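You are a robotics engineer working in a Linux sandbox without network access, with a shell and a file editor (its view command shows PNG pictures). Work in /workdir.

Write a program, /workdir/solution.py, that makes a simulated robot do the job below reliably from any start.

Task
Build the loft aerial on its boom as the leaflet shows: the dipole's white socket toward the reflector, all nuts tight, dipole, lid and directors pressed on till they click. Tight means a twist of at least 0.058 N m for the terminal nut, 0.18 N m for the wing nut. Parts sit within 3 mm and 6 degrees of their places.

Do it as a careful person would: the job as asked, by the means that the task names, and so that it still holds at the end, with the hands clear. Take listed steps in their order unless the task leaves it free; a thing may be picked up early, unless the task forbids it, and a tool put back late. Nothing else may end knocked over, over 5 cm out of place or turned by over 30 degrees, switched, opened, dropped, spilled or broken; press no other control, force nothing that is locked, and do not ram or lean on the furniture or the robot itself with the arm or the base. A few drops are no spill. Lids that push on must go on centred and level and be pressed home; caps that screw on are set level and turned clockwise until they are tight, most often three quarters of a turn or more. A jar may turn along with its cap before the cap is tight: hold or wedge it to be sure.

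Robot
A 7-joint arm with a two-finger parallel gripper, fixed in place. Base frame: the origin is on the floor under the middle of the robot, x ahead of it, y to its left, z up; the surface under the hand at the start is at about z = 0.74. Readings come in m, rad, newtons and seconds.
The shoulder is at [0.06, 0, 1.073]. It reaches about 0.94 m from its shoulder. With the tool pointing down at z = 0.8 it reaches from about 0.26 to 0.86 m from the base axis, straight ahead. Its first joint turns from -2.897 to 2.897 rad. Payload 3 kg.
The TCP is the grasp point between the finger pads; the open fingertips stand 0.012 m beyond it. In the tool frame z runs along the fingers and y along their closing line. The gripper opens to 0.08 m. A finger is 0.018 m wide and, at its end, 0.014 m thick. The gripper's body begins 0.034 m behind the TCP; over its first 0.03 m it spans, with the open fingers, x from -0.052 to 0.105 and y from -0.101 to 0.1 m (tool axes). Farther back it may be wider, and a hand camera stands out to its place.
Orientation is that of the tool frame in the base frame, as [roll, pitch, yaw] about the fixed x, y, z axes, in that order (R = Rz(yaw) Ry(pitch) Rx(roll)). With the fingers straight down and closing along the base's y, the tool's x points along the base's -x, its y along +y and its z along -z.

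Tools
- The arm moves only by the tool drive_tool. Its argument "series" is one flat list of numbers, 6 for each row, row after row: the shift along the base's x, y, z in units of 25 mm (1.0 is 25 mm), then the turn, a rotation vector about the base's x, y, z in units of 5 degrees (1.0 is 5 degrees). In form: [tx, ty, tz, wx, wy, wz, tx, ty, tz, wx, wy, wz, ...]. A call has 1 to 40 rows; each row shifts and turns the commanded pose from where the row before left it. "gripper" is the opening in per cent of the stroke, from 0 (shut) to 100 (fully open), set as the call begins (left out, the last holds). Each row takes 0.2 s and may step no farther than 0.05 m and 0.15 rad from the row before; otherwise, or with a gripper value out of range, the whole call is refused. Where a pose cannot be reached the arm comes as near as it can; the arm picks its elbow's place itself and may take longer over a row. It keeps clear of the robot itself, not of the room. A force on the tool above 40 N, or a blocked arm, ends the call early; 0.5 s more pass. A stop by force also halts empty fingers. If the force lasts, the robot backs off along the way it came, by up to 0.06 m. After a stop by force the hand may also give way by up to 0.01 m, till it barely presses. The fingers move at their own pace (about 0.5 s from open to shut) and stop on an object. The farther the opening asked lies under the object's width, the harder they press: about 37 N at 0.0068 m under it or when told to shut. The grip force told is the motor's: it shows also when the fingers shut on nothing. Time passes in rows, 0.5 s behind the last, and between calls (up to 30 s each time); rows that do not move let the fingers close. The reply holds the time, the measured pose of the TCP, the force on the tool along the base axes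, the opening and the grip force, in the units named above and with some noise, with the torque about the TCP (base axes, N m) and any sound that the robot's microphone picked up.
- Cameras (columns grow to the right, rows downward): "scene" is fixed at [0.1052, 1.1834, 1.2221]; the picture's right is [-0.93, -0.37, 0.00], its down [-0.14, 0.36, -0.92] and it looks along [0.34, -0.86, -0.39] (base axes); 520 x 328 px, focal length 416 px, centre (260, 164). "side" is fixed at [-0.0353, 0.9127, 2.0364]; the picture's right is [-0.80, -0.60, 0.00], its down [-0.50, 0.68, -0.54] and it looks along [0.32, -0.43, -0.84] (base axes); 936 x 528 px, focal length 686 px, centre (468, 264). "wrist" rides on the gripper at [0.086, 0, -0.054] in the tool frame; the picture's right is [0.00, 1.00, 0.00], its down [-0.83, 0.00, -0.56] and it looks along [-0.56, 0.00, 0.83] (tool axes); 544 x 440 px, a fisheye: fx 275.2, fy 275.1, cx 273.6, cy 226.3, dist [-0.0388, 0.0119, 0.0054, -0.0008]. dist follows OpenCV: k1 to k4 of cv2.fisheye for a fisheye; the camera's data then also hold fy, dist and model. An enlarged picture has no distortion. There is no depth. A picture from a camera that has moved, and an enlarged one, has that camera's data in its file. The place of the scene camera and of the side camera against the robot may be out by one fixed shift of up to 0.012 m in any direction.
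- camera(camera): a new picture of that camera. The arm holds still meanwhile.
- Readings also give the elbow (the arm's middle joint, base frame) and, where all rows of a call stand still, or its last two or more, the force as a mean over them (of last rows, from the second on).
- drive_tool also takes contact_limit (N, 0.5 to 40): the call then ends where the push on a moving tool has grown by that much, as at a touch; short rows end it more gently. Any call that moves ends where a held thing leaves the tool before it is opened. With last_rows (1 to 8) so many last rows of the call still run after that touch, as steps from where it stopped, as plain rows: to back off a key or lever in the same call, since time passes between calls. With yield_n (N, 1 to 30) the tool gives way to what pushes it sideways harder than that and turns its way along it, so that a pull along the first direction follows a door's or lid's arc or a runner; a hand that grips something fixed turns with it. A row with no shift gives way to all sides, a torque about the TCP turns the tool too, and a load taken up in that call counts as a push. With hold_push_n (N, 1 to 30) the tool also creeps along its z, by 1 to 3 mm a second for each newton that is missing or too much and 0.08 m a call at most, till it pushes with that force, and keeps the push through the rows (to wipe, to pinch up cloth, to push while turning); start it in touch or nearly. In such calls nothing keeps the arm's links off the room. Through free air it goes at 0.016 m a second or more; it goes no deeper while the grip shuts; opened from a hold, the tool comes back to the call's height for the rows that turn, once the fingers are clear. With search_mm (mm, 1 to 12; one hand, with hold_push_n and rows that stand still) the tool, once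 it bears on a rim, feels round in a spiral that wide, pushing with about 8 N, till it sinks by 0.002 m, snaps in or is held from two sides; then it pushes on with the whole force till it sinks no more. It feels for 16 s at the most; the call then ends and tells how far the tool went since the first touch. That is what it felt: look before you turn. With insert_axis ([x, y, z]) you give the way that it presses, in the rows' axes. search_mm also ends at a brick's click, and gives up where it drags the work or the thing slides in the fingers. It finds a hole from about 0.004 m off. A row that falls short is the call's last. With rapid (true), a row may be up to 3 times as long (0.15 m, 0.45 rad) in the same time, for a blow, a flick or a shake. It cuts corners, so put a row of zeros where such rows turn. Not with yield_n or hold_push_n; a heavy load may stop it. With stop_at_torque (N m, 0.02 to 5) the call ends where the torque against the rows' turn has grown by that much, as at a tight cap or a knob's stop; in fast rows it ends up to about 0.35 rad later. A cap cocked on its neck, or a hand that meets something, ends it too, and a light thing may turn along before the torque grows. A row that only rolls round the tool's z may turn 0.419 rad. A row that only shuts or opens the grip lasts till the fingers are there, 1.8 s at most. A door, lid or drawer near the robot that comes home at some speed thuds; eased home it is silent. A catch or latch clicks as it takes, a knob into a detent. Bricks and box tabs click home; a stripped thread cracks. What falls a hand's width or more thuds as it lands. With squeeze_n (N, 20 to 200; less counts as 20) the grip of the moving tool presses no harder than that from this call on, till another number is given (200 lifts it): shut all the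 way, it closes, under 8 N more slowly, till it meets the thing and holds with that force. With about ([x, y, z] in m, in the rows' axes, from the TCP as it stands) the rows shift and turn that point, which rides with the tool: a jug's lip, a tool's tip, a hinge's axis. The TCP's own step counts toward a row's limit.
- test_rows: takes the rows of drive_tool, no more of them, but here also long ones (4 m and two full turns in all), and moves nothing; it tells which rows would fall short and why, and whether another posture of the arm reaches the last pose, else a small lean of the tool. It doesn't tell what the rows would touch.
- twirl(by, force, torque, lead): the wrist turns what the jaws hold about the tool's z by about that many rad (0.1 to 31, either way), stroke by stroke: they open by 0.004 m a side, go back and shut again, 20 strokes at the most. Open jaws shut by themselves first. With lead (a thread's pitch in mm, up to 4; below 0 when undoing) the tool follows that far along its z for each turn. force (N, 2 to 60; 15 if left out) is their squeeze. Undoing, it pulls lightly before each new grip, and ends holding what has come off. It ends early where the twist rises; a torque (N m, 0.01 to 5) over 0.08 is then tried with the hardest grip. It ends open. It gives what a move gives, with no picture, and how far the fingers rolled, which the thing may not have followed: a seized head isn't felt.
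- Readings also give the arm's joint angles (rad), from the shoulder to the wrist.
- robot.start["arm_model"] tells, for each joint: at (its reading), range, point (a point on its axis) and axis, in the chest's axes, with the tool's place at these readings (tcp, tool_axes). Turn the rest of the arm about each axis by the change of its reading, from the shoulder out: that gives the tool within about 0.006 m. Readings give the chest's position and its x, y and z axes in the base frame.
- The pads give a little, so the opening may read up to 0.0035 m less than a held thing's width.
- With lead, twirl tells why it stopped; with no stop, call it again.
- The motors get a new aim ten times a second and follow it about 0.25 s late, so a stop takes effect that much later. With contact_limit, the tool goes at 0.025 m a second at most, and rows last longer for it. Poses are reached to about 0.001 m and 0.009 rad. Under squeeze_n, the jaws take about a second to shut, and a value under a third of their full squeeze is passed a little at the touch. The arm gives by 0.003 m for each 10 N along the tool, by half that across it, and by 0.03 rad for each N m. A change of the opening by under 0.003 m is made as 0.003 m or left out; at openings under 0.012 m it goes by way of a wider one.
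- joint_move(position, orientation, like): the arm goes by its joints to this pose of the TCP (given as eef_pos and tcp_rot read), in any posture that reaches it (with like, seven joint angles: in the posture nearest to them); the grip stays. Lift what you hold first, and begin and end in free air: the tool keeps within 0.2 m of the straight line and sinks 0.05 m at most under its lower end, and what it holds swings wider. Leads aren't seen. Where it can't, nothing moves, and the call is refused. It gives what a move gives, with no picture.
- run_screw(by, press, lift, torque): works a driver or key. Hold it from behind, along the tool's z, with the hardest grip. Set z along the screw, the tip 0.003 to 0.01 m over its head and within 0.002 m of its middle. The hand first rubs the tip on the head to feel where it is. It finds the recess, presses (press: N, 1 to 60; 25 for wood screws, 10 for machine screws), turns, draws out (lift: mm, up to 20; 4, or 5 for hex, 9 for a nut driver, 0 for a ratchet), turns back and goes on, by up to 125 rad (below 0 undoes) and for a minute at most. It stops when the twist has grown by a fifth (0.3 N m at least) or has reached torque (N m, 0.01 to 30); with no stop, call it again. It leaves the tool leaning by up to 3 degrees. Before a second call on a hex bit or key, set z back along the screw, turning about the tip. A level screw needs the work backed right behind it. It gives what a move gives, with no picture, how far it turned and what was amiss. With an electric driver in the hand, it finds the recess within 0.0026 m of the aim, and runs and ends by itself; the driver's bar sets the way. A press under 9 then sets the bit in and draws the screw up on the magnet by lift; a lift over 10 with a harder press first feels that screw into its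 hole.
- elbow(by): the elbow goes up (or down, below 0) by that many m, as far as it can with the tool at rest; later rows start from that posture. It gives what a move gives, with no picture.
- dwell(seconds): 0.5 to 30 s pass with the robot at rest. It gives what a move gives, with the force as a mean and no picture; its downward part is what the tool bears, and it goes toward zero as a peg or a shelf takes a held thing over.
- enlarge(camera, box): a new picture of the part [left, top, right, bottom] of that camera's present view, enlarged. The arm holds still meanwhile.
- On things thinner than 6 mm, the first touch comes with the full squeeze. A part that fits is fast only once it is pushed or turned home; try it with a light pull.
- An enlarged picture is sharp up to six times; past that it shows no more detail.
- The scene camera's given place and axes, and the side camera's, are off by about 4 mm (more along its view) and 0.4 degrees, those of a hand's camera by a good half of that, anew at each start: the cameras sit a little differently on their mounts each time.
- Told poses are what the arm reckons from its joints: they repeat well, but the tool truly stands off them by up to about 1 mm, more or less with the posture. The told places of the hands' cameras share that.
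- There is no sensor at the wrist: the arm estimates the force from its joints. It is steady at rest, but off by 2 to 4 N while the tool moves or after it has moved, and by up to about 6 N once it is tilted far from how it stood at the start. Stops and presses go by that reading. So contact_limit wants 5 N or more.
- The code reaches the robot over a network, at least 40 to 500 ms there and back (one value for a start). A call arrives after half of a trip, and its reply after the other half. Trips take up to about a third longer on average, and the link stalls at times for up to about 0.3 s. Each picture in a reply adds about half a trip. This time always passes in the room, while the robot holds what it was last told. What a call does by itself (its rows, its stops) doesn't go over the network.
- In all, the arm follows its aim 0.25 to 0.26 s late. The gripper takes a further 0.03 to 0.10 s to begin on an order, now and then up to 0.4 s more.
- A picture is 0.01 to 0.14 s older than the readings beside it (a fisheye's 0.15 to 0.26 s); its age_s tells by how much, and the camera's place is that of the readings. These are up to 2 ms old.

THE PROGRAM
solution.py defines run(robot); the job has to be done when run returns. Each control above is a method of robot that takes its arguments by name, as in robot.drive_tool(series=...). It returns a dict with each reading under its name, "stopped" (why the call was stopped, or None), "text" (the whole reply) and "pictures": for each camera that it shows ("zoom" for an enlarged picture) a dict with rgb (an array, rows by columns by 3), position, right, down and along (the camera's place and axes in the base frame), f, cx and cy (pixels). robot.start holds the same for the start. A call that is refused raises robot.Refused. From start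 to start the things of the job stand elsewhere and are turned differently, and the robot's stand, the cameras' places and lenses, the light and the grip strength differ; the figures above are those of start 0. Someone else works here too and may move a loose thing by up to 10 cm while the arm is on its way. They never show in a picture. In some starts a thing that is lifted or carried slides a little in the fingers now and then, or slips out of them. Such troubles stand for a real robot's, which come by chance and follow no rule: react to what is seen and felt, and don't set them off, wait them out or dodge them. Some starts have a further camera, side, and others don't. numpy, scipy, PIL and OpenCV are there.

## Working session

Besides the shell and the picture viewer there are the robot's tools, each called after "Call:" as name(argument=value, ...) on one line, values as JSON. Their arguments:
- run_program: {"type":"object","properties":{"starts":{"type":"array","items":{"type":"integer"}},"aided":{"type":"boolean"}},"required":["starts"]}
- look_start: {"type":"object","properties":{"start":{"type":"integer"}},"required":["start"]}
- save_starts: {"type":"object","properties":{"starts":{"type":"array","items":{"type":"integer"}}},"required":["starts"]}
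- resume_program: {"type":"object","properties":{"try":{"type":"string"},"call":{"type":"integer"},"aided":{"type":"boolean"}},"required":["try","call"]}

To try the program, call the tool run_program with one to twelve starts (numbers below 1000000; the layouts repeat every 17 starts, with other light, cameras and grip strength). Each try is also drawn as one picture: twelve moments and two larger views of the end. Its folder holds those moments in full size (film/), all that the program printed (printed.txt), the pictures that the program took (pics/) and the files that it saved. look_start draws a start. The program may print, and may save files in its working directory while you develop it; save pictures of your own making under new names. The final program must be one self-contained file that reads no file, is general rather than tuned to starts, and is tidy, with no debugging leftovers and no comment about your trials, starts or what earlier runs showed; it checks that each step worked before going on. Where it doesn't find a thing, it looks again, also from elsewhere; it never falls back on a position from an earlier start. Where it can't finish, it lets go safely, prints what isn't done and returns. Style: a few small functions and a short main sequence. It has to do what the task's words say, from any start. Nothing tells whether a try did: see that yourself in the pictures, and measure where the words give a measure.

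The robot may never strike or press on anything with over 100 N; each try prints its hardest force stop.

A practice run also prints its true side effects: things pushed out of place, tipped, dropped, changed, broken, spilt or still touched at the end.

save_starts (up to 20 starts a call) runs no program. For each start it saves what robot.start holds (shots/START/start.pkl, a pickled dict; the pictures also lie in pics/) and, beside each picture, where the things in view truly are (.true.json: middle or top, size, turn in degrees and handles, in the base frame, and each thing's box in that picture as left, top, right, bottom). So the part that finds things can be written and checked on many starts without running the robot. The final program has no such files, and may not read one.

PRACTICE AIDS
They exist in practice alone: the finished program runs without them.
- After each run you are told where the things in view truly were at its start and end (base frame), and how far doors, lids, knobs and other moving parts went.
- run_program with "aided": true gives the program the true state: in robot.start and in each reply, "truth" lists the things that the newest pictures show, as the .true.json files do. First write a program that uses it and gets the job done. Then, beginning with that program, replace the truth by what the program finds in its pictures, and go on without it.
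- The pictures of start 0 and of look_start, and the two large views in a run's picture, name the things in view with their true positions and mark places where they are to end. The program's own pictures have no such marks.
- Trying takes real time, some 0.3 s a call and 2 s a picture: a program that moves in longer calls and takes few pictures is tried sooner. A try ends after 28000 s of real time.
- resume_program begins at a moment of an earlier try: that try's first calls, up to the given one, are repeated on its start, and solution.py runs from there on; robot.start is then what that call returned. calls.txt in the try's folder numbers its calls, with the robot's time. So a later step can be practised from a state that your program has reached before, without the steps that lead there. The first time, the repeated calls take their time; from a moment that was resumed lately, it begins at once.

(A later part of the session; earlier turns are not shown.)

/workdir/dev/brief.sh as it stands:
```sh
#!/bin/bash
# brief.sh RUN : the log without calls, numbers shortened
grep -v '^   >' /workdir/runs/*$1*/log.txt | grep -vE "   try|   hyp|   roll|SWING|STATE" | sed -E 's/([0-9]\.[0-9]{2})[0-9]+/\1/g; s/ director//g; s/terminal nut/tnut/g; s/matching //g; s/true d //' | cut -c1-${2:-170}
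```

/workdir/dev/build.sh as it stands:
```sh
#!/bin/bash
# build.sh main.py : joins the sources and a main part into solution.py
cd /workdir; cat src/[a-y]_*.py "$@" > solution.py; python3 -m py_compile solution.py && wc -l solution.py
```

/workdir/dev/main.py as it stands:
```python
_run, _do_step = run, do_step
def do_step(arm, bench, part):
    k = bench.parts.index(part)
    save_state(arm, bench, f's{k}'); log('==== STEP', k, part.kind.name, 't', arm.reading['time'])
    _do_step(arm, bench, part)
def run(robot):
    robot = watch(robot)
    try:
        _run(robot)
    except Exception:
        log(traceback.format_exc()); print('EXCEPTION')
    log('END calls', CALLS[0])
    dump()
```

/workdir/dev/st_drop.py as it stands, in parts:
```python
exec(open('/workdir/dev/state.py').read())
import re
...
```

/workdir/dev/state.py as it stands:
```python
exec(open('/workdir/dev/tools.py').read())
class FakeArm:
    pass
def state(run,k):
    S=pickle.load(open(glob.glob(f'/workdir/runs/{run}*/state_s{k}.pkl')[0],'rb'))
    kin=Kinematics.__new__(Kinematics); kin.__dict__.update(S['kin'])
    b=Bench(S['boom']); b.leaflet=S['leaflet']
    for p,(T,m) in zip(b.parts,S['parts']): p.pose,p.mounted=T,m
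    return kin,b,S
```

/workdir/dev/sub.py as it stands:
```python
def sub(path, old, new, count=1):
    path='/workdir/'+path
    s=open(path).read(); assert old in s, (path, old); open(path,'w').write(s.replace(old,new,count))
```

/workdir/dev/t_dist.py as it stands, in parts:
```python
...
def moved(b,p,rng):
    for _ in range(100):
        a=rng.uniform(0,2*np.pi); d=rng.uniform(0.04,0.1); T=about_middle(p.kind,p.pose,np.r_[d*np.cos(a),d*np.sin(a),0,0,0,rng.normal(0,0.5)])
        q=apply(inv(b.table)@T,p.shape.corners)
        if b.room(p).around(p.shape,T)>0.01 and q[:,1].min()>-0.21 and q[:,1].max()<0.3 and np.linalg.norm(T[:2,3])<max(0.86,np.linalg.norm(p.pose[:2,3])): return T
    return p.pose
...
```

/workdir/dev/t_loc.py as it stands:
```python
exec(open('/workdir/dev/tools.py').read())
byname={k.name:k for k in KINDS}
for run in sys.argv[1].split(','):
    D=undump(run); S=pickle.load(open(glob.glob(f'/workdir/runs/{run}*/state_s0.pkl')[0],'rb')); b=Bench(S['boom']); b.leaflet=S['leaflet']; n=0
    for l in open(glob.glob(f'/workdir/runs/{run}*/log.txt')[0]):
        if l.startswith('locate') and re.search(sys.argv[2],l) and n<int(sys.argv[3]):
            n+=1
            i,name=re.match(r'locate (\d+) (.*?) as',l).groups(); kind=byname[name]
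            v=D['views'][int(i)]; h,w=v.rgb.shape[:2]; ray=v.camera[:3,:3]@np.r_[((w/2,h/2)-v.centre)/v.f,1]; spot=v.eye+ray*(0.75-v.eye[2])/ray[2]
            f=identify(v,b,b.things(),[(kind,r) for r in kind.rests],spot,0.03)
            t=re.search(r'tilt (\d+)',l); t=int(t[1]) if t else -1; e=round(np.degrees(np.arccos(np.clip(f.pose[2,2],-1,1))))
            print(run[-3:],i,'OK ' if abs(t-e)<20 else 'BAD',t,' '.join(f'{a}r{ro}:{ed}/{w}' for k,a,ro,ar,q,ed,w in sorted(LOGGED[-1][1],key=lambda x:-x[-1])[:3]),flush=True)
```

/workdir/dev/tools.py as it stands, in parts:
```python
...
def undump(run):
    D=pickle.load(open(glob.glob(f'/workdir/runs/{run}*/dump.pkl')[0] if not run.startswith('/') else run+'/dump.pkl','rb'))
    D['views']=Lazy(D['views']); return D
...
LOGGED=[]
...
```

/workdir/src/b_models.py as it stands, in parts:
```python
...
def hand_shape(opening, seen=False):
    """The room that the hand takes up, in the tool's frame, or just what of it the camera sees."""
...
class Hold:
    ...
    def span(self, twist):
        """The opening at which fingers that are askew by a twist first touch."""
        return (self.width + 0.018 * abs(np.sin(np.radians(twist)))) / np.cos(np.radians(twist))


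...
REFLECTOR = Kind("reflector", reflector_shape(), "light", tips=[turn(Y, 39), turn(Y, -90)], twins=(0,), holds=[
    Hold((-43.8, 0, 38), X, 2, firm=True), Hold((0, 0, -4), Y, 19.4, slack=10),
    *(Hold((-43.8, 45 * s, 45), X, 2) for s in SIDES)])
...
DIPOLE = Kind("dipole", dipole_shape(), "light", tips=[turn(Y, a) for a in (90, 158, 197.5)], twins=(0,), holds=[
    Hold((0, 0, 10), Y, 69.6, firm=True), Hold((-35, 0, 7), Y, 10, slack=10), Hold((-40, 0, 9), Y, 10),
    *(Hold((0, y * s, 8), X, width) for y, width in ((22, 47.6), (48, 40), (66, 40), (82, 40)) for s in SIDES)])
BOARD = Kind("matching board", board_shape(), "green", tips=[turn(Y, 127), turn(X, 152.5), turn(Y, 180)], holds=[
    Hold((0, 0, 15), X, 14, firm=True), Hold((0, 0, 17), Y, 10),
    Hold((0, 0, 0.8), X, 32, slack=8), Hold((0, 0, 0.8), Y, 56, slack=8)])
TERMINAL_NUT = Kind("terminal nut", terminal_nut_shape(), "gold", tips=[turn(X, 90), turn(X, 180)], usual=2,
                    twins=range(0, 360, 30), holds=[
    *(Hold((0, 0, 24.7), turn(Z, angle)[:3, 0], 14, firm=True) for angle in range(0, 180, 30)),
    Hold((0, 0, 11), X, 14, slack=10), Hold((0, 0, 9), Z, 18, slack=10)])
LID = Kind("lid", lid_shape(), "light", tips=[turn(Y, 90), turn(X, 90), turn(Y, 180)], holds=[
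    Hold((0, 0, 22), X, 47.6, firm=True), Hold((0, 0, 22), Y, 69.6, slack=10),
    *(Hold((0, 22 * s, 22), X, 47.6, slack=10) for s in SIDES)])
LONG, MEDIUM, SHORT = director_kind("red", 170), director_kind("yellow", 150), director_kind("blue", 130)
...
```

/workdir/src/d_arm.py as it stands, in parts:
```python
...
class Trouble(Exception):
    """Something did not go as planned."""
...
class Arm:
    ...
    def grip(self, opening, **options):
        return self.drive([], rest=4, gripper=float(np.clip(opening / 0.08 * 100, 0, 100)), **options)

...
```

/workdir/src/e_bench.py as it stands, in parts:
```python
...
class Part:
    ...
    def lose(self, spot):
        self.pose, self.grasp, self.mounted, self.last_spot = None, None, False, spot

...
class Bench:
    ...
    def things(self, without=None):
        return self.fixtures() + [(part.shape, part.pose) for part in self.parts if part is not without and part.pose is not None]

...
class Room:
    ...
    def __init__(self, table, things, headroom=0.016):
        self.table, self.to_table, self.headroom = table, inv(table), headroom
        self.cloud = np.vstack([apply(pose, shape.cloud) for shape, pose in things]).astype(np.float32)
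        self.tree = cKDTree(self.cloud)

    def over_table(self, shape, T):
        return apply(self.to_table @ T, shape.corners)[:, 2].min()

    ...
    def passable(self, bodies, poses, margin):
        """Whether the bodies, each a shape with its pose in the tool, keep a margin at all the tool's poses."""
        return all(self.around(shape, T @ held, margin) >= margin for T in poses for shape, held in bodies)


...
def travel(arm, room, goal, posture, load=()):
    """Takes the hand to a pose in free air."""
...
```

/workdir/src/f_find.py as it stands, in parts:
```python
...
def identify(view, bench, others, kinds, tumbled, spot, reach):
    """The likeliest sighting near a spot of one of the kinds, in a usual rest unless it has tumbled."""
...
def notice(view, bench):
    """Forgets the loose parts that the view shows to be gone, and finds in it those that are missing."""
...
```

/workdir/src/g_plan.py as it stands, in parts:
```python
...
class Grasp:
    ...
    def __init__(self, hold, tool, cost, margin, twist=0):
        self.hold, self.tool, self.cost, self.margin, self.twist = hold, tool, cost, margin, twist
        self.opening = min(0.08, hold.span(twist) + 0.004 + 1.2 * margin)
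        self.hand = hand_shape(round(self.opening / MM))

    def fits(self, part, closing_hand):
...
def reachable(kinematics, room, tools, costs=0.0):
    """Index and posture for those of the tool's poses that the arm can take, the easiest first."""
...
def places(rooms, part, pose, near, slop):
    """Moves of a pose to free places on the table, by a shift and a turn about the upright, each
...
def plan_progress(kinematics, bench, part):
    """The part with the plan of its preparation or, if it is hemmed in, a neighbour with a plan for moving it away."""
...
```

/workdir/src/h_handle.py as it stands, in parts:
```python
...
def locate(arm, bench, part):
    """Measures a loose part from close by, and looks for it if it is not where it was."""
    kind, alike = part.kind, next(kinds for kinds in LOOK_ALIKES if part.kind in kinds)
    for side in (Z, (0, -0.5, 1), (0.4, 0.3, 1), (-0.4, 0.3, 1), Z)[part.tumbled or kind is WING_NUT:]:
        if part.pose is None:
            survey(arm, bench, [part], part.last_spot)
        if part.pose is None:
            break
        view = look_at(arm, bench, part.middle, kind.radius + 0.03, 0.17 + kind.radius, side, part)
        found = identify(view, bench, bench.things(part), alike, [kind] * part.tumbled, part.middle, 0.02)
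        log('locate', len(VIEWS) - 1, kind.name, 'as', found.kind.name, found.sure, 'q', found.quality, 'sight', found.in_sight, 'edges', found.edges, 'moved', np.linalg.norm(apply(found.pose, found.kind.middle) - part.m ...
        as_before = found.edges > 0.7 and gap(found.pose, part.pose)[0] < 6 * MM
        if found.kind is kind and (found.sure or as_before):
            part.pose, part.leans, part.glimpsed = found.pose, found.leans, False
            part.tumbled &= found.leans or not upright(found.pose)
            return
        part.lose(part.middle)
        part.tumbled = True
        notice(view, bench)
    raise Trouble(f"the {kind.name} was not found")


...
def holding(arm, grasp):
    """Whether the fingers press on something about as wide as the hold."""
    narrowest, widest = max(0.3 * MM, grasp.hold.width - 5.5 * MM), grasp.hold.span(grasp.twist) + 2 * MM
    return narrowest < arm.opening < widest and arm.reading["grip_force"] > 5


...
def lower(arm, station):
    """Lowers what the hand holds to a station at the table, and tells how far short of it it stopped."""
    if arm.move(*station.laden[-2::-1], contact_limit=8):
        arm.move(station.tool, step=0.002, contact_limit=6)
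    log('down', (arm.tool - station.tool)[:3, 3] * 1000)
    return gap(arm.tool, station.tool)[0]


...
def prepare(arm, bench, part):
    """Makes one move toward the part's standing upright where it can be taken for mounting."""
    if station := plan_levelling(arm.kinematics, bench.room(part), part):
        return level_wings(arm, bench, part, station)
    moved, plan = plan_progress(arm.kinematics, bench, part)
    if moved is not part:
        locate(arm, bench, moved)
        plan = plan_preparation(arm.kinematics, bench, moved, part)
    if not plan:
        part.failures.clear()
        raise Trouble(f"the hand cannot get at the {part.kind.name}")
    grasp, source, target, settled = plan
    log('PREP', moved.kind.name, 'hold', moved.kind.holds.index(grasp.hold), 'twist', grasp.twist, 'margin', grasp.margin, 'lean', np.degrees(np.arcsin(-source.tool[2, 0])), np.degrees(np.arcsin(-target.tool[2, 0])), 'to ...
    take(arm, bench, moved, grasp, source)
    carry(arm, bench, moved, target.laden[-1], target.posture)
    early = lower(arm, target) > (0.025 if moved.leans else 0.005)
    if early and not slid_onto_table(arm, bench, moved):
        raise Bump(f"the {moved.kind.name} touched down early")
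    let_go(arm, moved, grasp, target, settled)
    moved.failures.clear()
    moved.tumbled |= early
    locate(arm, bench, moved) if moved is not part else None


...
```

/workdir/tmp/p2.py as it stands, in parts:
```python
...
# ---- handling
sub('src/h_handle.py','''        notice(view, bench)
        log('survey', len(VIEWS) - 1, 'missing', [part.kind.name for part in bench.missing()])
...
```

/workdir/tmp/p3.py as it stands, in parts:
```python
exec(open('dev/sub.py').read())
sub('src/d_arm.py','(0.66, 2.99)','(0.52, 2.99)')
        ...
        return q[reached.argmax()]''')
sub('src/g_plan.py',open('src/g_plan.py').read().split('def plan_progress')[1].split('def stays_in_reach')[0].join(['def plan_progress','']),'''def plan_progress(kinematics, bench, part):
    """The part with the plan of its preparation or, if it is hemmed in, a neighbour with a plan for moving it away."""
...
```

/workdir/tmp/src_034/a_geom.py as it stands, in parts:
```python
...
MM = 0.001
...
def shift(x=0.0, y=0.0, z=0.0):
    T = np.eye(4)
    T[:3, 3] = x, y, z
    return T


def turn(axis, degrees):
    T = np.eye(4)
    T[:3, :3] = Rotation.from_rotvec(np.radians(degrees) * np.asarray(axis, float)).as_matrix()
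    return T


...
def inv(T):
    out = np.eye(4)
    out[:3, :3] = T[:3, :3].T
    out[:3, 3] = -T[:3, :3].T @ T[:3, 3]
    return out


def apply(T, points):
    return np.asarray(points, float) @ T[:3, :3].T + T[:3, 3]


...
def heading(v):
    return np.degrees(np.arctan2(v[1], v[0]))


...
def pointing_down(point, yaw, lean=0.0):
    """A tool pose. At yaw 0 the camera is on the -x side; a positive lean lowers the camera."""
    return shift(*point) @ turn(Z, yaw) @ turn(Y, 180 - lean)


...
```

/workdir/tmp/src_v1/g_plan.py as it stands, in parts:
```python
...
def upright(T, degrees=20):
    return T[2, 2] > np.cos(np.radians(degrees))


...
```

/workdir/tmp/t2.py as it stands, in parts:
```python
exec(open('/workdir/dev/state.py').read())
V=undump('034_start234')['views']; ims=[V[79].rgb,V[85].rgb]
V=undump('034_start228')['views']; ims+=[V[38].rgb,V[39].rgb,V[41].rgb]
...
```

```bash
cd /workdir && cat > tmp/ed.py <<'E'
exec(open('dev/sub.py').read())
sub('src/h_handle.py','''    moved.tumbled |= early
    locate(arm, bench, moved) if moved is not part else None
''','''    moved.tumbled, moved.glimpsed = moved.tumbled or early, True
    if moved is not part:
        locate(arm, bench, moved)
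''')
sub('dev/t_loc.py',"[(kind,r) for r in kind.rests],spot","[kind],[kind],spot")
E
python3 tmp/ed.py; cat > tmp/a.py <<'E'
exec(open('/workdir/dev/state.py').read())
D=undump('034_start224'); V=D['views']
kin,b,S=state('034_start224',0)
for i in (40,41,42,43):
    b.parts[0].lose(None); b.parts[0].tumbled=True; LOGGED.clear(); t=time.time()
    for p in b.parts[1:]: p.mounted=True
    notice(V[i],b); print(i,round(time.time()-t,1),[l for l in LOGGED if l[0] in('found','   hyp')][-2:], b.parts[0].pose is not None and apply(inv(b.table),b.parts[0].middle))
D=undump('034_start234'); V=D['views']
kin,b,S=state('034_start234',7); p=b.parts[7]
for i in (77,79,82,84,85):
    LOGGED.clear(); t=time.time()
    f=identify(V[i],b,b.things(p),[LONG],[LONG],p.middle,0.02); print(i,round(time.time()-t,1),f.sure,f.leans,LOGGED[-1][1])
    if i in (77,85):
        old=p.pose; p.pose,p.leans=f.pose,f.leans; t=time.time()
        r=plan_progress(kin,b,p); print('   plan',r[0] is p,r[1] and (p.kind.holds.index(r[1][0].hold),r[1][0].hold.point,r[1][0].twist,r[1][0].margin),round(time.time()-t,1)); p.pose=old
E
python3 tmp/a.py | sed 's/np.float64//g; s/np.float32//g' | cut -c1-400
```

```text
40 1.0 [('   hyp', [('ref', 90, 57, 122.7, 0.7, 0.77, 247.2)]), ('found', 'reflector', (0.7014748), (0.99950933), 0.7726657645466847, '')] [-0.3004  0.1414  0.0309]
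41 1.1 [('   hyp', [('ref', 90, 57, 86.4, 0.5, 0.78, 186.1)]), ('found', 'reflector', (0.49672395), (0.9995064), 0.7824377457404981, '')] [-0.3008  0.1407  0.0309]
42 1.1 [('   hyp', [('ref', 90, 57, 82.2, 0.46, 0.79, 183.6)]), ('found', 'reflector', (0.45977154), (0.9995197), 0.7891332470892626, '')] [-0.3007  0.1416  0.0309]
43 1.0 [('   hyp', [('ref', 90, 57, 120.8, 0.69, 0.78, 246.1)]), ('found', 'reflector', (0.68934935), (0.99951005), 0.7783857729138167, '')] [-0.3006  0.141   0.0309]
77 1.1 True True [('red~', 50, 43, 8.4, 0.4, 0.82, 4.1), ('red~', 50, -44, 8.8, 0.41, 0.85, 4.6), ('red', 180, 0, 6.9, 0.36, 0.27, -2.2)]
   plan True (2, array([-0.017 ,  0.    ,  0.0032]), (0.0), 0.007) 0.2
79 1.2 True True [('red~', 41, 37, 11.8, 0.64, 0.75, 3.7), ('red~', 52, -44, 11.2, 0.62, 0.9, 5.6), ('red', 180, 0, 11.1, 0.65, 0.41, -1.5)]
82 0.8 True True [('red~', 75, -55, 10.0, 0.47, 0.83, 4.9)]
84 1.1 True True [('red', 0, 0, 9.9, 0.53, 0.65, 1.7), ('red~', 75, -54, 10.8, 0.62, 0.91, 5.9), ('red', 180, 0, 9.9, 0.58, 0.32, -2.5)]
85 0.9 True True [('red', 0, 0, 9.4, 0.49, 0.5, -0.0), ('red~', 57, -47, 11.8, 0.65, 0.73, 3.4)]
   plan True (5, array([ 0.   ,  0.   , -0.009]), (9.328338315095657), 0.007) 0.6
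```

```bash
cd /workdir && export OMP_NUM_THREADS=1; (python3 dev/t_plan.py "range(0,17,2)" > tmp/p0.txt 2>&1 &) ; python3 dev/t_plan.py "range(1,17,2)" > tmp/p1.txt 2>&1; sleep 15; cat tmp/p0.txt tmp/p1.txt | cut -c1-250; cat dev/t_travel.py
```

```text
0 True 16 11 
2 True 16 11 
4 True 16 9 
6 True 16 9 
8 True 19 11 
10 True 13 9 
12 True 15 10 
14 True 16 9 
16 True 18 9 
1 True 14 9 
3 True 19 12 
5 True 14 11 
7 True 19 22 
9 True 15 9 
11 True 17 12 
13 True 18 23 
15 True 16 10 
exec(open('/workdir/dev/t_plan.py').read().split("if __name__")[0])
import collections
WHY=collections.Counter(); BAD=[]
class Sim:
    def __init__(s,kin,start):
        s.kinematics=kin; s.joints=np.array(start['joint angles']); s.aim=told_pose(start); s.opening=0.08
        s.mount=pickle.load(open('/workdir/runs/033_start215/state_s0.pkl','rb'))['told_mount']
    def go(s,b,room,goal,posture,tag,load=()):
        kin=s.kinematics; bodies=[(hand_shape(round(s.opening/MM)),np.eye(4)),*load]
        try:
            middle,end=route(s,room,goal,posture,bodies); WHY['ok']+=1; WHY['z%.2f'%(middle[len(middle)//2][2,3]-0.74)]+=0
        except Trouble:
            WHY['none '+tag]+=1; end=posture; why=[]
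            H=room.table[2,3]+TRAVEL_HEIGHTS
            for ends in zip(kin.lifts(s.aim,s.joints,H),kin.lifts(goal,posture,H)):
                P=np.linspace(*ends,30); M=list(kin.forward(P)[0])
                cl=[min(room.around(sh,T@h) for sh,h in bodies) for T in M]
                why.append('%d/%d c%d@%d f%d'%(M[0][2,3]*100-74,M[-1][2,3]*100-74,min(cl)*1000,np.argmin(cl),(~room.forearm_clear(kin,P)).sum()))
            BAD.append((tag,apply(inv(b.table),s.aim[:3,3]).round(2),apply(inv(b.table),goal[:3,3]).round(2),s.joints.round(1),posture.round(1),why))
        q,ok=kin.solve(goal[None],[end],15); s.joints=q[0] if ok[0] else posture; s.aim=goal
        if not ok[0]: WHY['descent fails '+tag]+=1
    def look(s,b,p):
        side=(0,-0.5,1) if p.kind is WING_NUT else Z; room=b.room()
        s.go(b,room,*viewpoint(s,room,p.middle,0.17+p.kind.radius,b.table[:3,:3]@side,b.things(p)),'look')
    def take(s,b,p,g,src):
        s.opening=g.opening; s.go(b,b.room(),src.empty[-1],src.posture,'approach'); s.opening=g.hold.width; s.aim=src.laden[-1]
def prep2(a,b,p):
    a.look(b,p); o,r=plan_progress(a.kinematics,b,p)
    if not r: WHY['noplan']+=1; return False
    g,s,d,T=r; a.take(b,o,g,s); a.go(b,b.room(o),d.laden[-1],d.posture,'carry',[(o.shape,inv(g.tool))]); a.opening=g.opening; a.aim=d.empty[-1]; o.pose=T; WHY['moves']+=1; return True
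def sim2(n):
    b,kin=make(n%17); a=Sim(kin,LAY[n%17]['start'])
    if n>=17: disturb(b,np.random.default_rng(n))
    for k,p in enumerate(b.parts):
        for o in b.parts[k+1:]:
            for _ in range(2):
                if k in (0,2,7) and not stays_in_reach(kin,b,o): prep2(a,b,o); WHY['early']+=1
        for _ in range(7):
            m=next(filter(None,(plan_mount(kin,b,b.room(p),p,p.pose,mg) for mg in MARGINS)),None)
            if m or not prep2(a,b,p): break
        if m:
            a.look(b,p); g,s,seat,q=m; a.take(b,p,g,s); room=b.room(p)
            clear=next(z for z in np.arange(0.01,0.08,0.002) if room.around(p.shape,shift(z=z)@seat)>0.006)
            a.go(b,room,shift(z=clear+0.01)@seat@g.tool,q,'mount',[(p.shape,inv(g.tool))]); a.aim=shift(z=0.045)@seat@g.tool; a.opening=g.hold.width+0.008
        else: WHY['NOMOUNT %d %s'%(n,p.kind.name)]+=1
        p.pose=b.seat(p); p.mounted=True
def disturb(b,rng):
    for p in rng.choice(b.parts,4,replace=False):
        for _ in range(50):
            a=rng.uniform(0,2*np.pi); d=rng.uniform(0.03,0.1); T=about_middle(p.kind,p.pose,np.r_[d*np.cos(a),d*np.sin(a),0,0,0,rng.normal(0,0.3)])
            q=apply(inv(b.table)@T,p.shape.corners)
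            if b.room(p).around(p.shape,T)>0.008 and q[:,1].min()>-0.21 and q[:,1].max()<0.3 and np.linalg.norm(T[:2,3])<max(0.9,np.linalg.norm(p.pose[:2,3])): p.pose=T; break
if __name__=='__main__':
    t=time.time()
    for n in eval(sys.argv[1]):
        k=len(BAD); sim2(n)
        for x in BAD[k:][:int(sys.argv[2]) if len(sys.argv)>2 else 0]: print(n,*x[:5],'\n     ',' | '.join(x[5]))
    print(collections.Counter(a[1] for a in LOGGED if a[0]=='   narrow'))
    print({k:v for k,v in WHY.items() if v},round(time.time()-t))
```

```bash
cd /workdir && cat > dev/inject.py <<'E'
_carry, DROPPED, _do2 = carry, set(), do_step
INJECT, LAST_STEP = (REFLECTOR, DIPOLE, BOARD, LID), 6
def carry(arm, bench, part, goal, posture):
    if part.kind in INJECT and part.kind not in DROPPED:
        DROPPED.add(part.kind); rng = np.random.default_rng(int(arm.reading['time'] * 10))
        room, load = bench.room(part), (part.shape, inv(part.grasp.tool))
        bodies = [(hand_shape(80), np.eye(4)), load]
        for _, move in itertools.islice(places([room], part, part.pose, part.middle, 0.02), 0, 3000, 7):
            T = shift(z=rng.uniform(0.05, 0.11)) @ move @ part.pose @ part.grasp.tool
            T = pointing_down(T[:3, 3], heading(T[:3, 1]) - 90, rng.choice((-50, -35, 35, 45))) @ turn(Z, rng.uniform(-30, 30))
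            if apply(room.to_table, T[:3, 3])[1] < -0.11 or min(room.over_table(s, T @ h) for s, h in bodies) < 0.02 or not room.passable(bodies, [T, shift(z=0.05) @ T, shift(z=0.1) @ T], 0.015): continue
            for i, q in reachable(arm.kinematics, room, [T]):
                travel(arm, room, T, q, [load]); arm.grip(0.08); arm.move(shift(z=0.05) @ arm.aim); arm.grip(0)
                raise Trouble('INJECTED drop of ' + part.kind.name)
    return _carry(arm, bench, part, goal, posture)
def do_step(arm, bench, part):
    if bench.parts.index(part) <= LAST_STEP and part.kind is not TERMINAL_NUT: _do2(arm, bench, part)
E
dev/build.sh dev/log.py dev/main.py dev/inject.py
```

```text
1921 solution.py
```

Call:
run_program(starts=[235,236,237,238,239,240], aided=true)

```text
start 235: the program ran to its end; ended at 347 s after 165 calls; force stops 0; side effects: none; picture: runs/035_start235/film.png
truly, at the start (base frame, m): matching board middle [0.236, 0.313, 0.747], turned 111.0 degrees; reflector screen middle [0.097, 0.819, 0.785], turned 140.0 degrees; long director middle [0.541, 0.189, 0.75], turned -170.0 degrees; long director middle [0.737, 0.386, 0.75], turned -82.0 degrees; medium director middle [0.477, 0.088, 0.75], turned 55.0 degrees; medium director middle [0.517, 0.356, 0.75], turned 40.0 degrees; short director middle [0.381, 0.29, 0.75], turned -145.0 degrees; short director middle [0.632, 0.238, 0.75], turned -130.0 degrees; short director middle [0.631, 0.435, 0.75], turned -50.0 degrees; folded dipole middle [0.389, 0.605, 0.758], turned 52.0 degrees; terminal nut middle [0.312, 0.359, 0.747], turned -59.0 degrees; terminal nut middle [0.368, 0.227, 0.747], turned -41.0 degrees; junction lid middle [0.188, 0.438, 0.755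], turned -132.0 degrees; wing nut middle [0.296, 0.47, 0.747], turned 89.0 degrees
truly, at the end (base frame, m): 
Starting again: a move fell short (stopped in row 13: the held thing left the tool).
Starting again: the grip on the wing nut missed.
Starting again: the grip on the wing nut missed.
EXCEPTION

start 236: the program ran to its end; ended at 163 s after 83 calls; force stops 0; side effects: none; picture: runs/035_start236/film.png
truly, at the start (base frame, m): matching board middle [0.66, 0.248, 0.747], turned -177.0 degrees; reflector screen middle [0.496, 0.706, 0.785], turned -79.0 degrees; long director middle [0.541, -0.131, 0.754], turned -5.0 degrees; long director middle [0.879, -0.109, 0.75], turned -159.0 degrees; medium director middle [0.408, -0.118, 0.75], turned 11.0 degrees; medium director middle [0.749, -0.192, 0.75], turned -147.0 degrees; short director middle [0.481, -0.087, 0.75], turned 175.0 degrees; short director middle [0.734, -0.024, 0.754], turned -1.0 degrees; short director middle [0.645, 0.06, 0.75], turned 127.0 degrees; folded dipole middle [0.667, 0.491, 0.758], turned 147.0 degrees; terminal nut middle [0.492, 0.035, 0.747], turned 96.0 degrees; terminal nut middle [0.598, -0.109, 0.747], turned 160.0 degrees; junction lid middle [0.527, 0.178, 0.755], turned 22.0 degrees; wing nut middle [0.437, 0.398, 0.747], turned -22.0 degrees
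truly, at the end (base frame, m): matching board middle [0.66, 0.248, 0.747], turned -177.0 degrees; reflector screen middle [0.496, 0.706, 0.785], turned -79.0 degrees; long director middle [0.541, -0.131, 0.754], turned -5.0 degrees; long director middle [0.879, -0.109, 0.75], turned -159.0 degrees; medium director middle [0.408, -0.118, 0.75], turned 11.0 degrees; medium director middle [0.749, -0.192, 0.75], turned -147.0 degrees; short director middle [0.481, -0.087, 0.75], turned 175.0 degrees; short director middle [0.734, -0.024, 0.754], turned -1.0 degrees; short director middle [0.645, 0.06, 0.75], turned 127.0 degrees; folded dipole middle [0.735, 0.189, 0.758], turned -175.0 degrees; terminal nut middle [0.492, 0.035, 0.747], turned 96.0 degrees; terminal nut middle [0.598, -0.109, 0.747], turned 160.0 degrees; junction lid middle [0.527, 0.178, 0.755], turned 22.0 degrees; wing nut middle [0.437, 0.398, 0.747], turned -22.0 degrees; aerial leaflet middle [0.896, 0.306, 0.873], turned -84.0 degrees
Starting again: INJECTED drop of dipole.
EXCEPTION

start 237: the program ran to its end; ended at 168 s after 92 calls; force stops 0; side effects: none; picture: runs/035_start237/film.png
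truly, at the start (base frame, m): matching board middle [0.469, 0.365, 0.747], turned 56.0 degrees; reflector screen middle [0.451, 0.73, 0.785], turned 94.0 degrees; long director middle [0.396, -0.098, 0.754], turned -10.0 degrees; long director middle [0.65, -0.082, 0.75], turned -80.0 degrees; medium director middle [0.466, -0.183, 0.75], turned -175.0 degrees; medium director middle [0.489, 0.046, 0.75], turned -174.0 degrees; short director middle [0.354, 0.295, 0.75], turned 109.0 degrees; short director middle [0.57, 0.12, 0.75], turned -7.0 degrees; short director middle [0.285, -0.133, 0.75], turned -96.0 degrees; folded dipole middle [0.469, 0.591, 0.758], turned -85.0 degrees; terminal nut middle [0.276, 0.036, 0.747], turned -79.0 degrees; terminal nut middle [0.369, 0.16, 0.747], turned 170.0 degrees; junction lid middle [0.476, 0.277, 0.755], turned -74.0 degrees; wing nut middle [0.252, 0.385, 0.747], turned 32.0 degrees
truly, at the end (base frame, m): matching board middle [0.566, -0.008, 0.747], turned -108.0 degrees; reflector screen middle [0.451, 0.73, 0.785], turned 94.0 degrees; long director middle [0.396, -0.098, 0.754], turned -10.0 degrees; long director middle [0.65, -0.082, 0.75], turned -80.0 degrees; medium director middle [0.466, -0.183, 0.75], turned -175.0 degrees; medium director middle [0.489, 0.046, 0.75], turned -174.0 degrees; short director middle [0.354, 0.295, 0.75], turned 109.0 degrees; short director middle [0.57, 0.12, 0.75], turned -7.0 degrees; short director middle [0.285, -0.133, 0.75], turned -96.0 degrees; folded dipole middle [0.469, 0.591, 0.758], turned -85.0 degrees; terminal nut middle [0.276, 0.036, 0.747], turned -79.0 degrees; terminal nut middle [0.369, 0.16, 0.747], turned 170.0 degrees; junction lid middle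 [0.476, 0.277, 0.755], turned -74.0 degrees; wing nut middle [0.252, 0.385, 0.747], turned 32.0 degrees; aerial leaflet middle [0.734, 0.29, 0.873], turned -93.0 degrees
Starting again: INJECTED drop of matching board.
EXCEPTION

start 238: the program ran to its end; ended at 112 s after 62 calls; force stops 0; side effects: none; picture: runs/035_start238/film.png
truly, at the start (base frame, m): matching board middle [0.544, 0.032, 0.747], turned -45.0 degrees; reflector screen middle [0.462, 0.713, 0.785], turned -107.0 degrees; long director middle [0.391, -0.052, 0.75], turned -16.0 degrees; long director middle [0.733, 0.018, 0.75], turned -90.0 degrees; medium director middle [0.249, -0.042, 0.75], turned 173.0 degrees; medium director middle [0.459, -0.124, 0.754], turned 1.0 degrees; short director middle [0.302, -0.142, 0.754], turned -3.0 degrees; short director middle [0.607, -0.085, 0.754], turned -7.0 degrees; short director middle [0.317, 0.117, 0.75], turned 36.0 degrees; folded dipole middle [0.399, 0.481, 0.758], turned -28.0 degrees; terminal nut middle [0.5, 0.134, 0.747], turned 5.0 degrees; terminal nut middle [0.459, 0.262, 0.747], turned 123.0 degrees; junction lid middle [0.312, 0.272, 0.755], turned -29.0 degrees; wing nut middle [0.534, 0.407, 0.747], turned -113.0 degrees; aerial leaflet middle [0.687, 0.34, 0.873], turned -95.0 degrees
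truly, at the end (base frame, m): matching board middle [0.544, 0.032, 0.747], turned -45.0 degrees; reflector screen middle [0.462, 0.713, 0.785], turned -107.0 degrees; long director middle [0.391, -0.052, 0.75], turned -16.0 degrees; long director middle [0.733, 0.018, 0.75], turned -90.0 degrees; medium director middle [0.249, -0.042, 0.75], turned 173.0 degrees; medium director middle [0.459, -0.124, 0.754], turned 1.0 degrees; short director middle [0.302, -0.142, 0.754], turned -3.0 degrees; short director middle [0.607, -0.085, 0.754], turned -7.0 degrees; short director middle [0.317, 0.117, 0.75], turned 36.0 degrees; folded dipole middle [0.399, 0.481, 0.758], turned -28.0 degrees; terminal nut middle [0.5, 0.134, 0.747], turned 5.0 degrees; terminal nut middle [0.459, 0.262, 0.747], turned 123.0 degrees; junction lid middle [0.312, 0.272, 0.755], turned -29.0 degrees; wing nut middle [0.323, 0.629, 0.747], turned -113.0 degrees; capacitor carton middle [0.34, 0.912, 0.755], turned -87.0 degrees; fuse carton middle [0.265, 0.915, 0.751], turned -87.0 degrees
EXCEPTION

start 239: the program ran to its end; ended at 161 s after 86 calls; force stops 0; side effects: none; picture: runs/035_start239/film.png
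truly, at the start (base frame, m): matching board middle [0.354, 0.511, 0.747], turned -43.0 degrees; reflector screen middle [0.107, 0.833, 0.785], turned 136.0 degrees; long director middle [0.54, 0.386, 0.75], turned 156.0 degrees; long director middle [0.695, 0.308, 0.754], turned 51.0 degrees; medium director middle [0.559, 0.245, 0.75], turned -46.0 degrees; medium director middle [0.702, 0.45, 0.75], turned -142.0 degrees; short director middle [0.468, 0.114, 0.754], turned 60.0 degrees; short director middle [0.63, 0.173, 0.75], turned 62.0 degrees; short director middle [0.295, 0.388, 0.75], turned -90.0 degrees; folded dipole middle [0.166, 0.715, 0.758], turned 126.0 degrees; terminal nut middle [0.378, 0.212, 0.747], turned -96.0 degrees; terminal nut middle [0.289, 0.267, 0.747], turned 10.0 degrees; junction lid middle [0.289, 0.61, 0.755], turned -176.0 degrees; wing nut middle [0.101, 0.451, 0.747], turned 52.0 degrees
truly, at the end (base frame, m): matching board middle [0.354, 0.511, 0.747], turned -43.0 degrees; reflector screen middle [0.107, 0.833, 0.785], turned 136.0 degrees; long director middle [0.54, 0.386, 0.75], turned 156.0 degrees; long director middle [0.695, 0.308, 0.754], turned 51.0 degrees; medium director middle [0.559, 0.245, 0.75], turned -46.0 degrees; medium director middle [0.702, 0.45, 0.75], turned -142.0 degrees; short director middle [0.468, 0.114, 0.754], turned 60.0 degrees; short director middle [0.63, 0.173, 0.75], turned 62.0 degrees; short director middle [0.295, 0.388, 0.75], turned -90.0 degrees; folded dipole middle [-0.018, 0.661, 0.758], turned -163.0 degrees; terminal nut middle [0.378, 0.212, 0.747], turned -96.0 degrees; terminal nut middle [0.289, 0.267, 0.747], turned 10.0 degrees; junction lid middle [0.289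, 0.61, 0.755], turned -176.0 degrees; wing nut middle [0.101, 0.451, 0.747], turned 52.0 degrees; capacitor carton middle [-0.193, 0.885, 0.755], turned -42.0 degrees; splitter middle [-0.14, 0.932, 0.75], turned -47.0 degrees
Starting again: INJECTED drop of dipole.
EXCEPTION

start 240: the program ran to its end; ended at 143 s after 65 calls; force stops 0; side effects: none; picture: runs/035_start240/film.png
truly, at the start (base frame, m): matching board middle [0.417, 0.592, 0.747], turned -107.0 degrees; reflector screen middle [-0.066, 0.815, 0.785], turned 142.0 degrees; long director middle [0.293, 0.369, 0.75], turned -114.0 degrees; long director middle [0.632, 0.354, 0.75], turned 51.0 degrees; medium director middle [0.477, 0.302, 0.75], turned -40.0 degrees; medium director middle [0.633, 0.241, 0.754], turned 48.0 degrees; short director middle [0.534, 0.179, 0.75], turned -124.0 degrees; short director middle [0.645, 0.288, 0.754], turned 45.0 degrees; short director middle [0.781, 0.497, 0.75], turned 86.0 degrees; folded dipole middle [0.149, 0.757, 0.758], turned 138.0 degrees; terminal nut middle [0.455, 0.45, 0.747], turned 93.0 degrees; junction lid middle [0.284, 0.696, 0.755], turned 132.0 degrees; wing nut middle [0.153, 0.41, 0.747], turned 161.0 degrees
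truly, at the end (base frame, m): matching board middle [0.417, 0.592, 0.747], turned -107.0 degrees; reflector screen middle [-0.066, 0.815, 0.785], turned 142.0 degrees; long director middle [0.293, 0.369, 0.75], turned -114.0 degrees; long director middle [0.632, 0.354, 0.75], turned 51.0 degrees; medium director middle [0.477, 0.302, 0.75], turned -40.0 degrees; medium director middle [0.633, 0.241, 0.754], turned 48.0 degrees; short director middle [0.534, 0.179, 0.75], turned -124.0 degrees; short director middle [0.645, 0.288, 0.754], turned 45.0 degrees; short director middle [0.781, 0.497, 0.75], turned 86.0 degrees; folded dipole middle [0.149, 0.757, 0.758], turned 138.0 degrees; terminal nut middle [0.404, 0.477, 0.747], turned -133.0 degrees; terminal nut middle [0.506, 0.504, 0.749], turned -132.0 degrees; junction lid middle [0.284, 0.696, 0.755], turned 132.0 degrees; wing nut middle [0.153, 0.41, 0.747], turned 161.0 degrees; aerial leaflet middle [0.54, 0.72, 0.873], turned -34.0 degrees
EXCEPTION
```

```bash
cd /workdir && for r in 235 236 237 238 239 240; do grep -A30 Traceback runs/035_start$r/log.txt | grep -vE "^\s+[\^~]+$" | tail -7 | head -5; done | cut -c1-170 | awk '!s[$0]++'; dev/brief.sh 035_start235 170 | awk '/PREP wing/{f=1} f' | head -32
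```

```text
  File "solution.py", line 1772, in rescue
    locate(arm, bench, part)
  File "solution.py", line 1413, in locate
    found = identify(view, bench, bench.things(part), alike, [kind] * part.tumbled, part.middle, 0.02)
TypeError: can't multiply sequence by non-int of type 'numpy.bool'
PREP wing nut hold 4 twist 0.0 margin 0.00 lean -30.0 -30.0 to [0.65, -0.04] tilt [90.0, 90.0]
standoff 22 0.96 [-0.16, -0.24, 0.0] 0.65 [[-0.2, -1.2, 0.3] tilt 90 yaw 89.0 vs 89.9]
gripped 28.9 30.3 [-0.14, -0.15, 0.15]
TROUBLE a move fell short (stopped in row 13: the held thing left the tool)
found wing nut 0.71 0.97 0.8 [[-0.3, 1.2, -0.6] tilt 90 yaw -128.0 vs 58.7]
survey 23 missing []
locate 24 wing nut as wing nut True q 0.88 sight 0.98 edges 0.87 moved 1.05 up 0.0  [[0.2, 1.0, 0.3] tilt 90 yaw -128.0 vs 51.2]
PREP wing nut hold 3 twist 31.79 margin 0.00 lean 0.0 0.0 to [0.67, -0.02] tilt [90.0, 90.0]
standoff 25 0.72 [-0.03, -0.99, 0.0] 10.22 [[1.1, 1.3, 0.3] tilt 90 yaw -128.0 vs 61.4]
gripped 12.2 30.3 [-0.04, -0.00, 0.44]
TROUBLE the grip on the wing nut missed
FORGET blue 0.22 [[-19.7, 21.9, 0.3] tilt 90 yaw -107.0 vs -134.2]
found blue 0.73 0.99 0.89 [[-0.2, -0.3, 0.3] tilt 90 yaw -107.0 vs -114.1]
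found wing nut 0.78 0.99 1.0 [[0.2, -0.2, 0.2] tilt 90 yaw -73.0 vs 109.1]
survey 26 missing []
locate 27 wing nut as wing nut True q 0.90 sight 0.99 edges 0.95 moved 0.28 up 0.0  [[0.4, -0.1, 0.2] tilt 90 yaw -73.0 vs 107.2]
LEVEL
standoff 28 0.91 [-0.12, 0.34, 0.0] 0.01 [[0.3, 0.2, 0.2] tilt 90 yaw -73.0 vs 107.2]
pressed [-0.31, 0.20, -1.35]
locate 29 wing nut as wing nut True q 0.81 sight 0.99 edges 0.91 moved 2.10 up -0.51  [[-0.1, 0.6, 0.4] tilt 121 yaw -73.0 vs 107.2]
PREP wing nut hold 1 twist 47.19 margin 0.00 lean 0.0 0.0 to [0.71, -0.02] tilt [121.0, 121.0]
standoff 30 0.93 [-0.07, -0.22, 0.0] 0.41 [[-0.2, 0.4, 0.4] tilt 121 yaw -73.0 vs 107.6]
gripped 2.4 34.2 [-0.11, -0.37, 0.04]
TROUBLE the grip on the wing nut missed
survey 31 missing ['wing nut']
found wing nut 0.66 0.99 0.74 
survey 32 missing []
locate 33 dipole as dipole True q 0.87 sight 0.99 edges 0.94 moved 1.00 up 1.0  
locate 34 tnut as tnut True q 0.94 sight 0.99 edges 0.88 moved 0.55 up 0.0  
PREP tnut hold 6 twist 0.0 margin 0.00 lean -18.0 -18.0 to [0.69, -0.08] tilt [90.0, 90.0]
standoff 35 0.90 [0.38, 0.01, 0.0] 0.17 
gripped 12.9 14.0 [-0.03, 0.33, 0.05]
```

```bash
cd /workdir && cat > tmp/ed.py <<'E'
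exec(open('dev/sub.py').read())
sub('src/h_handle.py',"[kind] * part.tumbled","[kind] if part.tumbled else []")
sub('src/h_handle.py',"part.tumbled &= found.leans or not upright(found.pose)","part.tumbled = part.tumbled and (found.leans or not upright(found.pose))")
sub('src/h_handle.py',"early = lower(arm, target) > (0.025 if moved.leans else 0.005)","early = bool(lower(arm, target) > (0.025 if moved.leans or grasp.rough else 0.005))")
sub('src/h_handle.py',"moved.tumbled or early, True","moved.tumbled or early or grasp.rough, True")
sub('src/g_plan.py',"""    hold askew by a twist; the part then turns somewhat as the fingers close.\"\"\"""","""    hold askew by a twist; the part then turns as the fingers close, in a rough grasp any way.\"\"\"""")
sub('src/g_plan.py',"""        self.hand = hand_shape(round(self.opening / MM))
""","""        self.hand, self.rough = hand_shape(round(self.opening / MM)), bool(twist > 10)
""")
sub('src/h_handle.py',"""    narrowest, widest = max(0.3 * MM, grasp.hold.width - 5.5 * MM), grasp.hold.span(grasp.twist) + 2 * MM
    return narrowest < arm.opening < widest and""","""    narrowest = 0.3 * MM if grasp.rough else max(0.3 * MM, grasp.hold.width - 5.5 * MM)
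    return narrowest < arm.opening < grasp.hold.span(grasp.twist) + 2 * MM and""")
E
python3 tmp/ed.py; dev/build.sh dev/log.py dev/main.py dev/inject.py
```

```text
1921 solution.py
```

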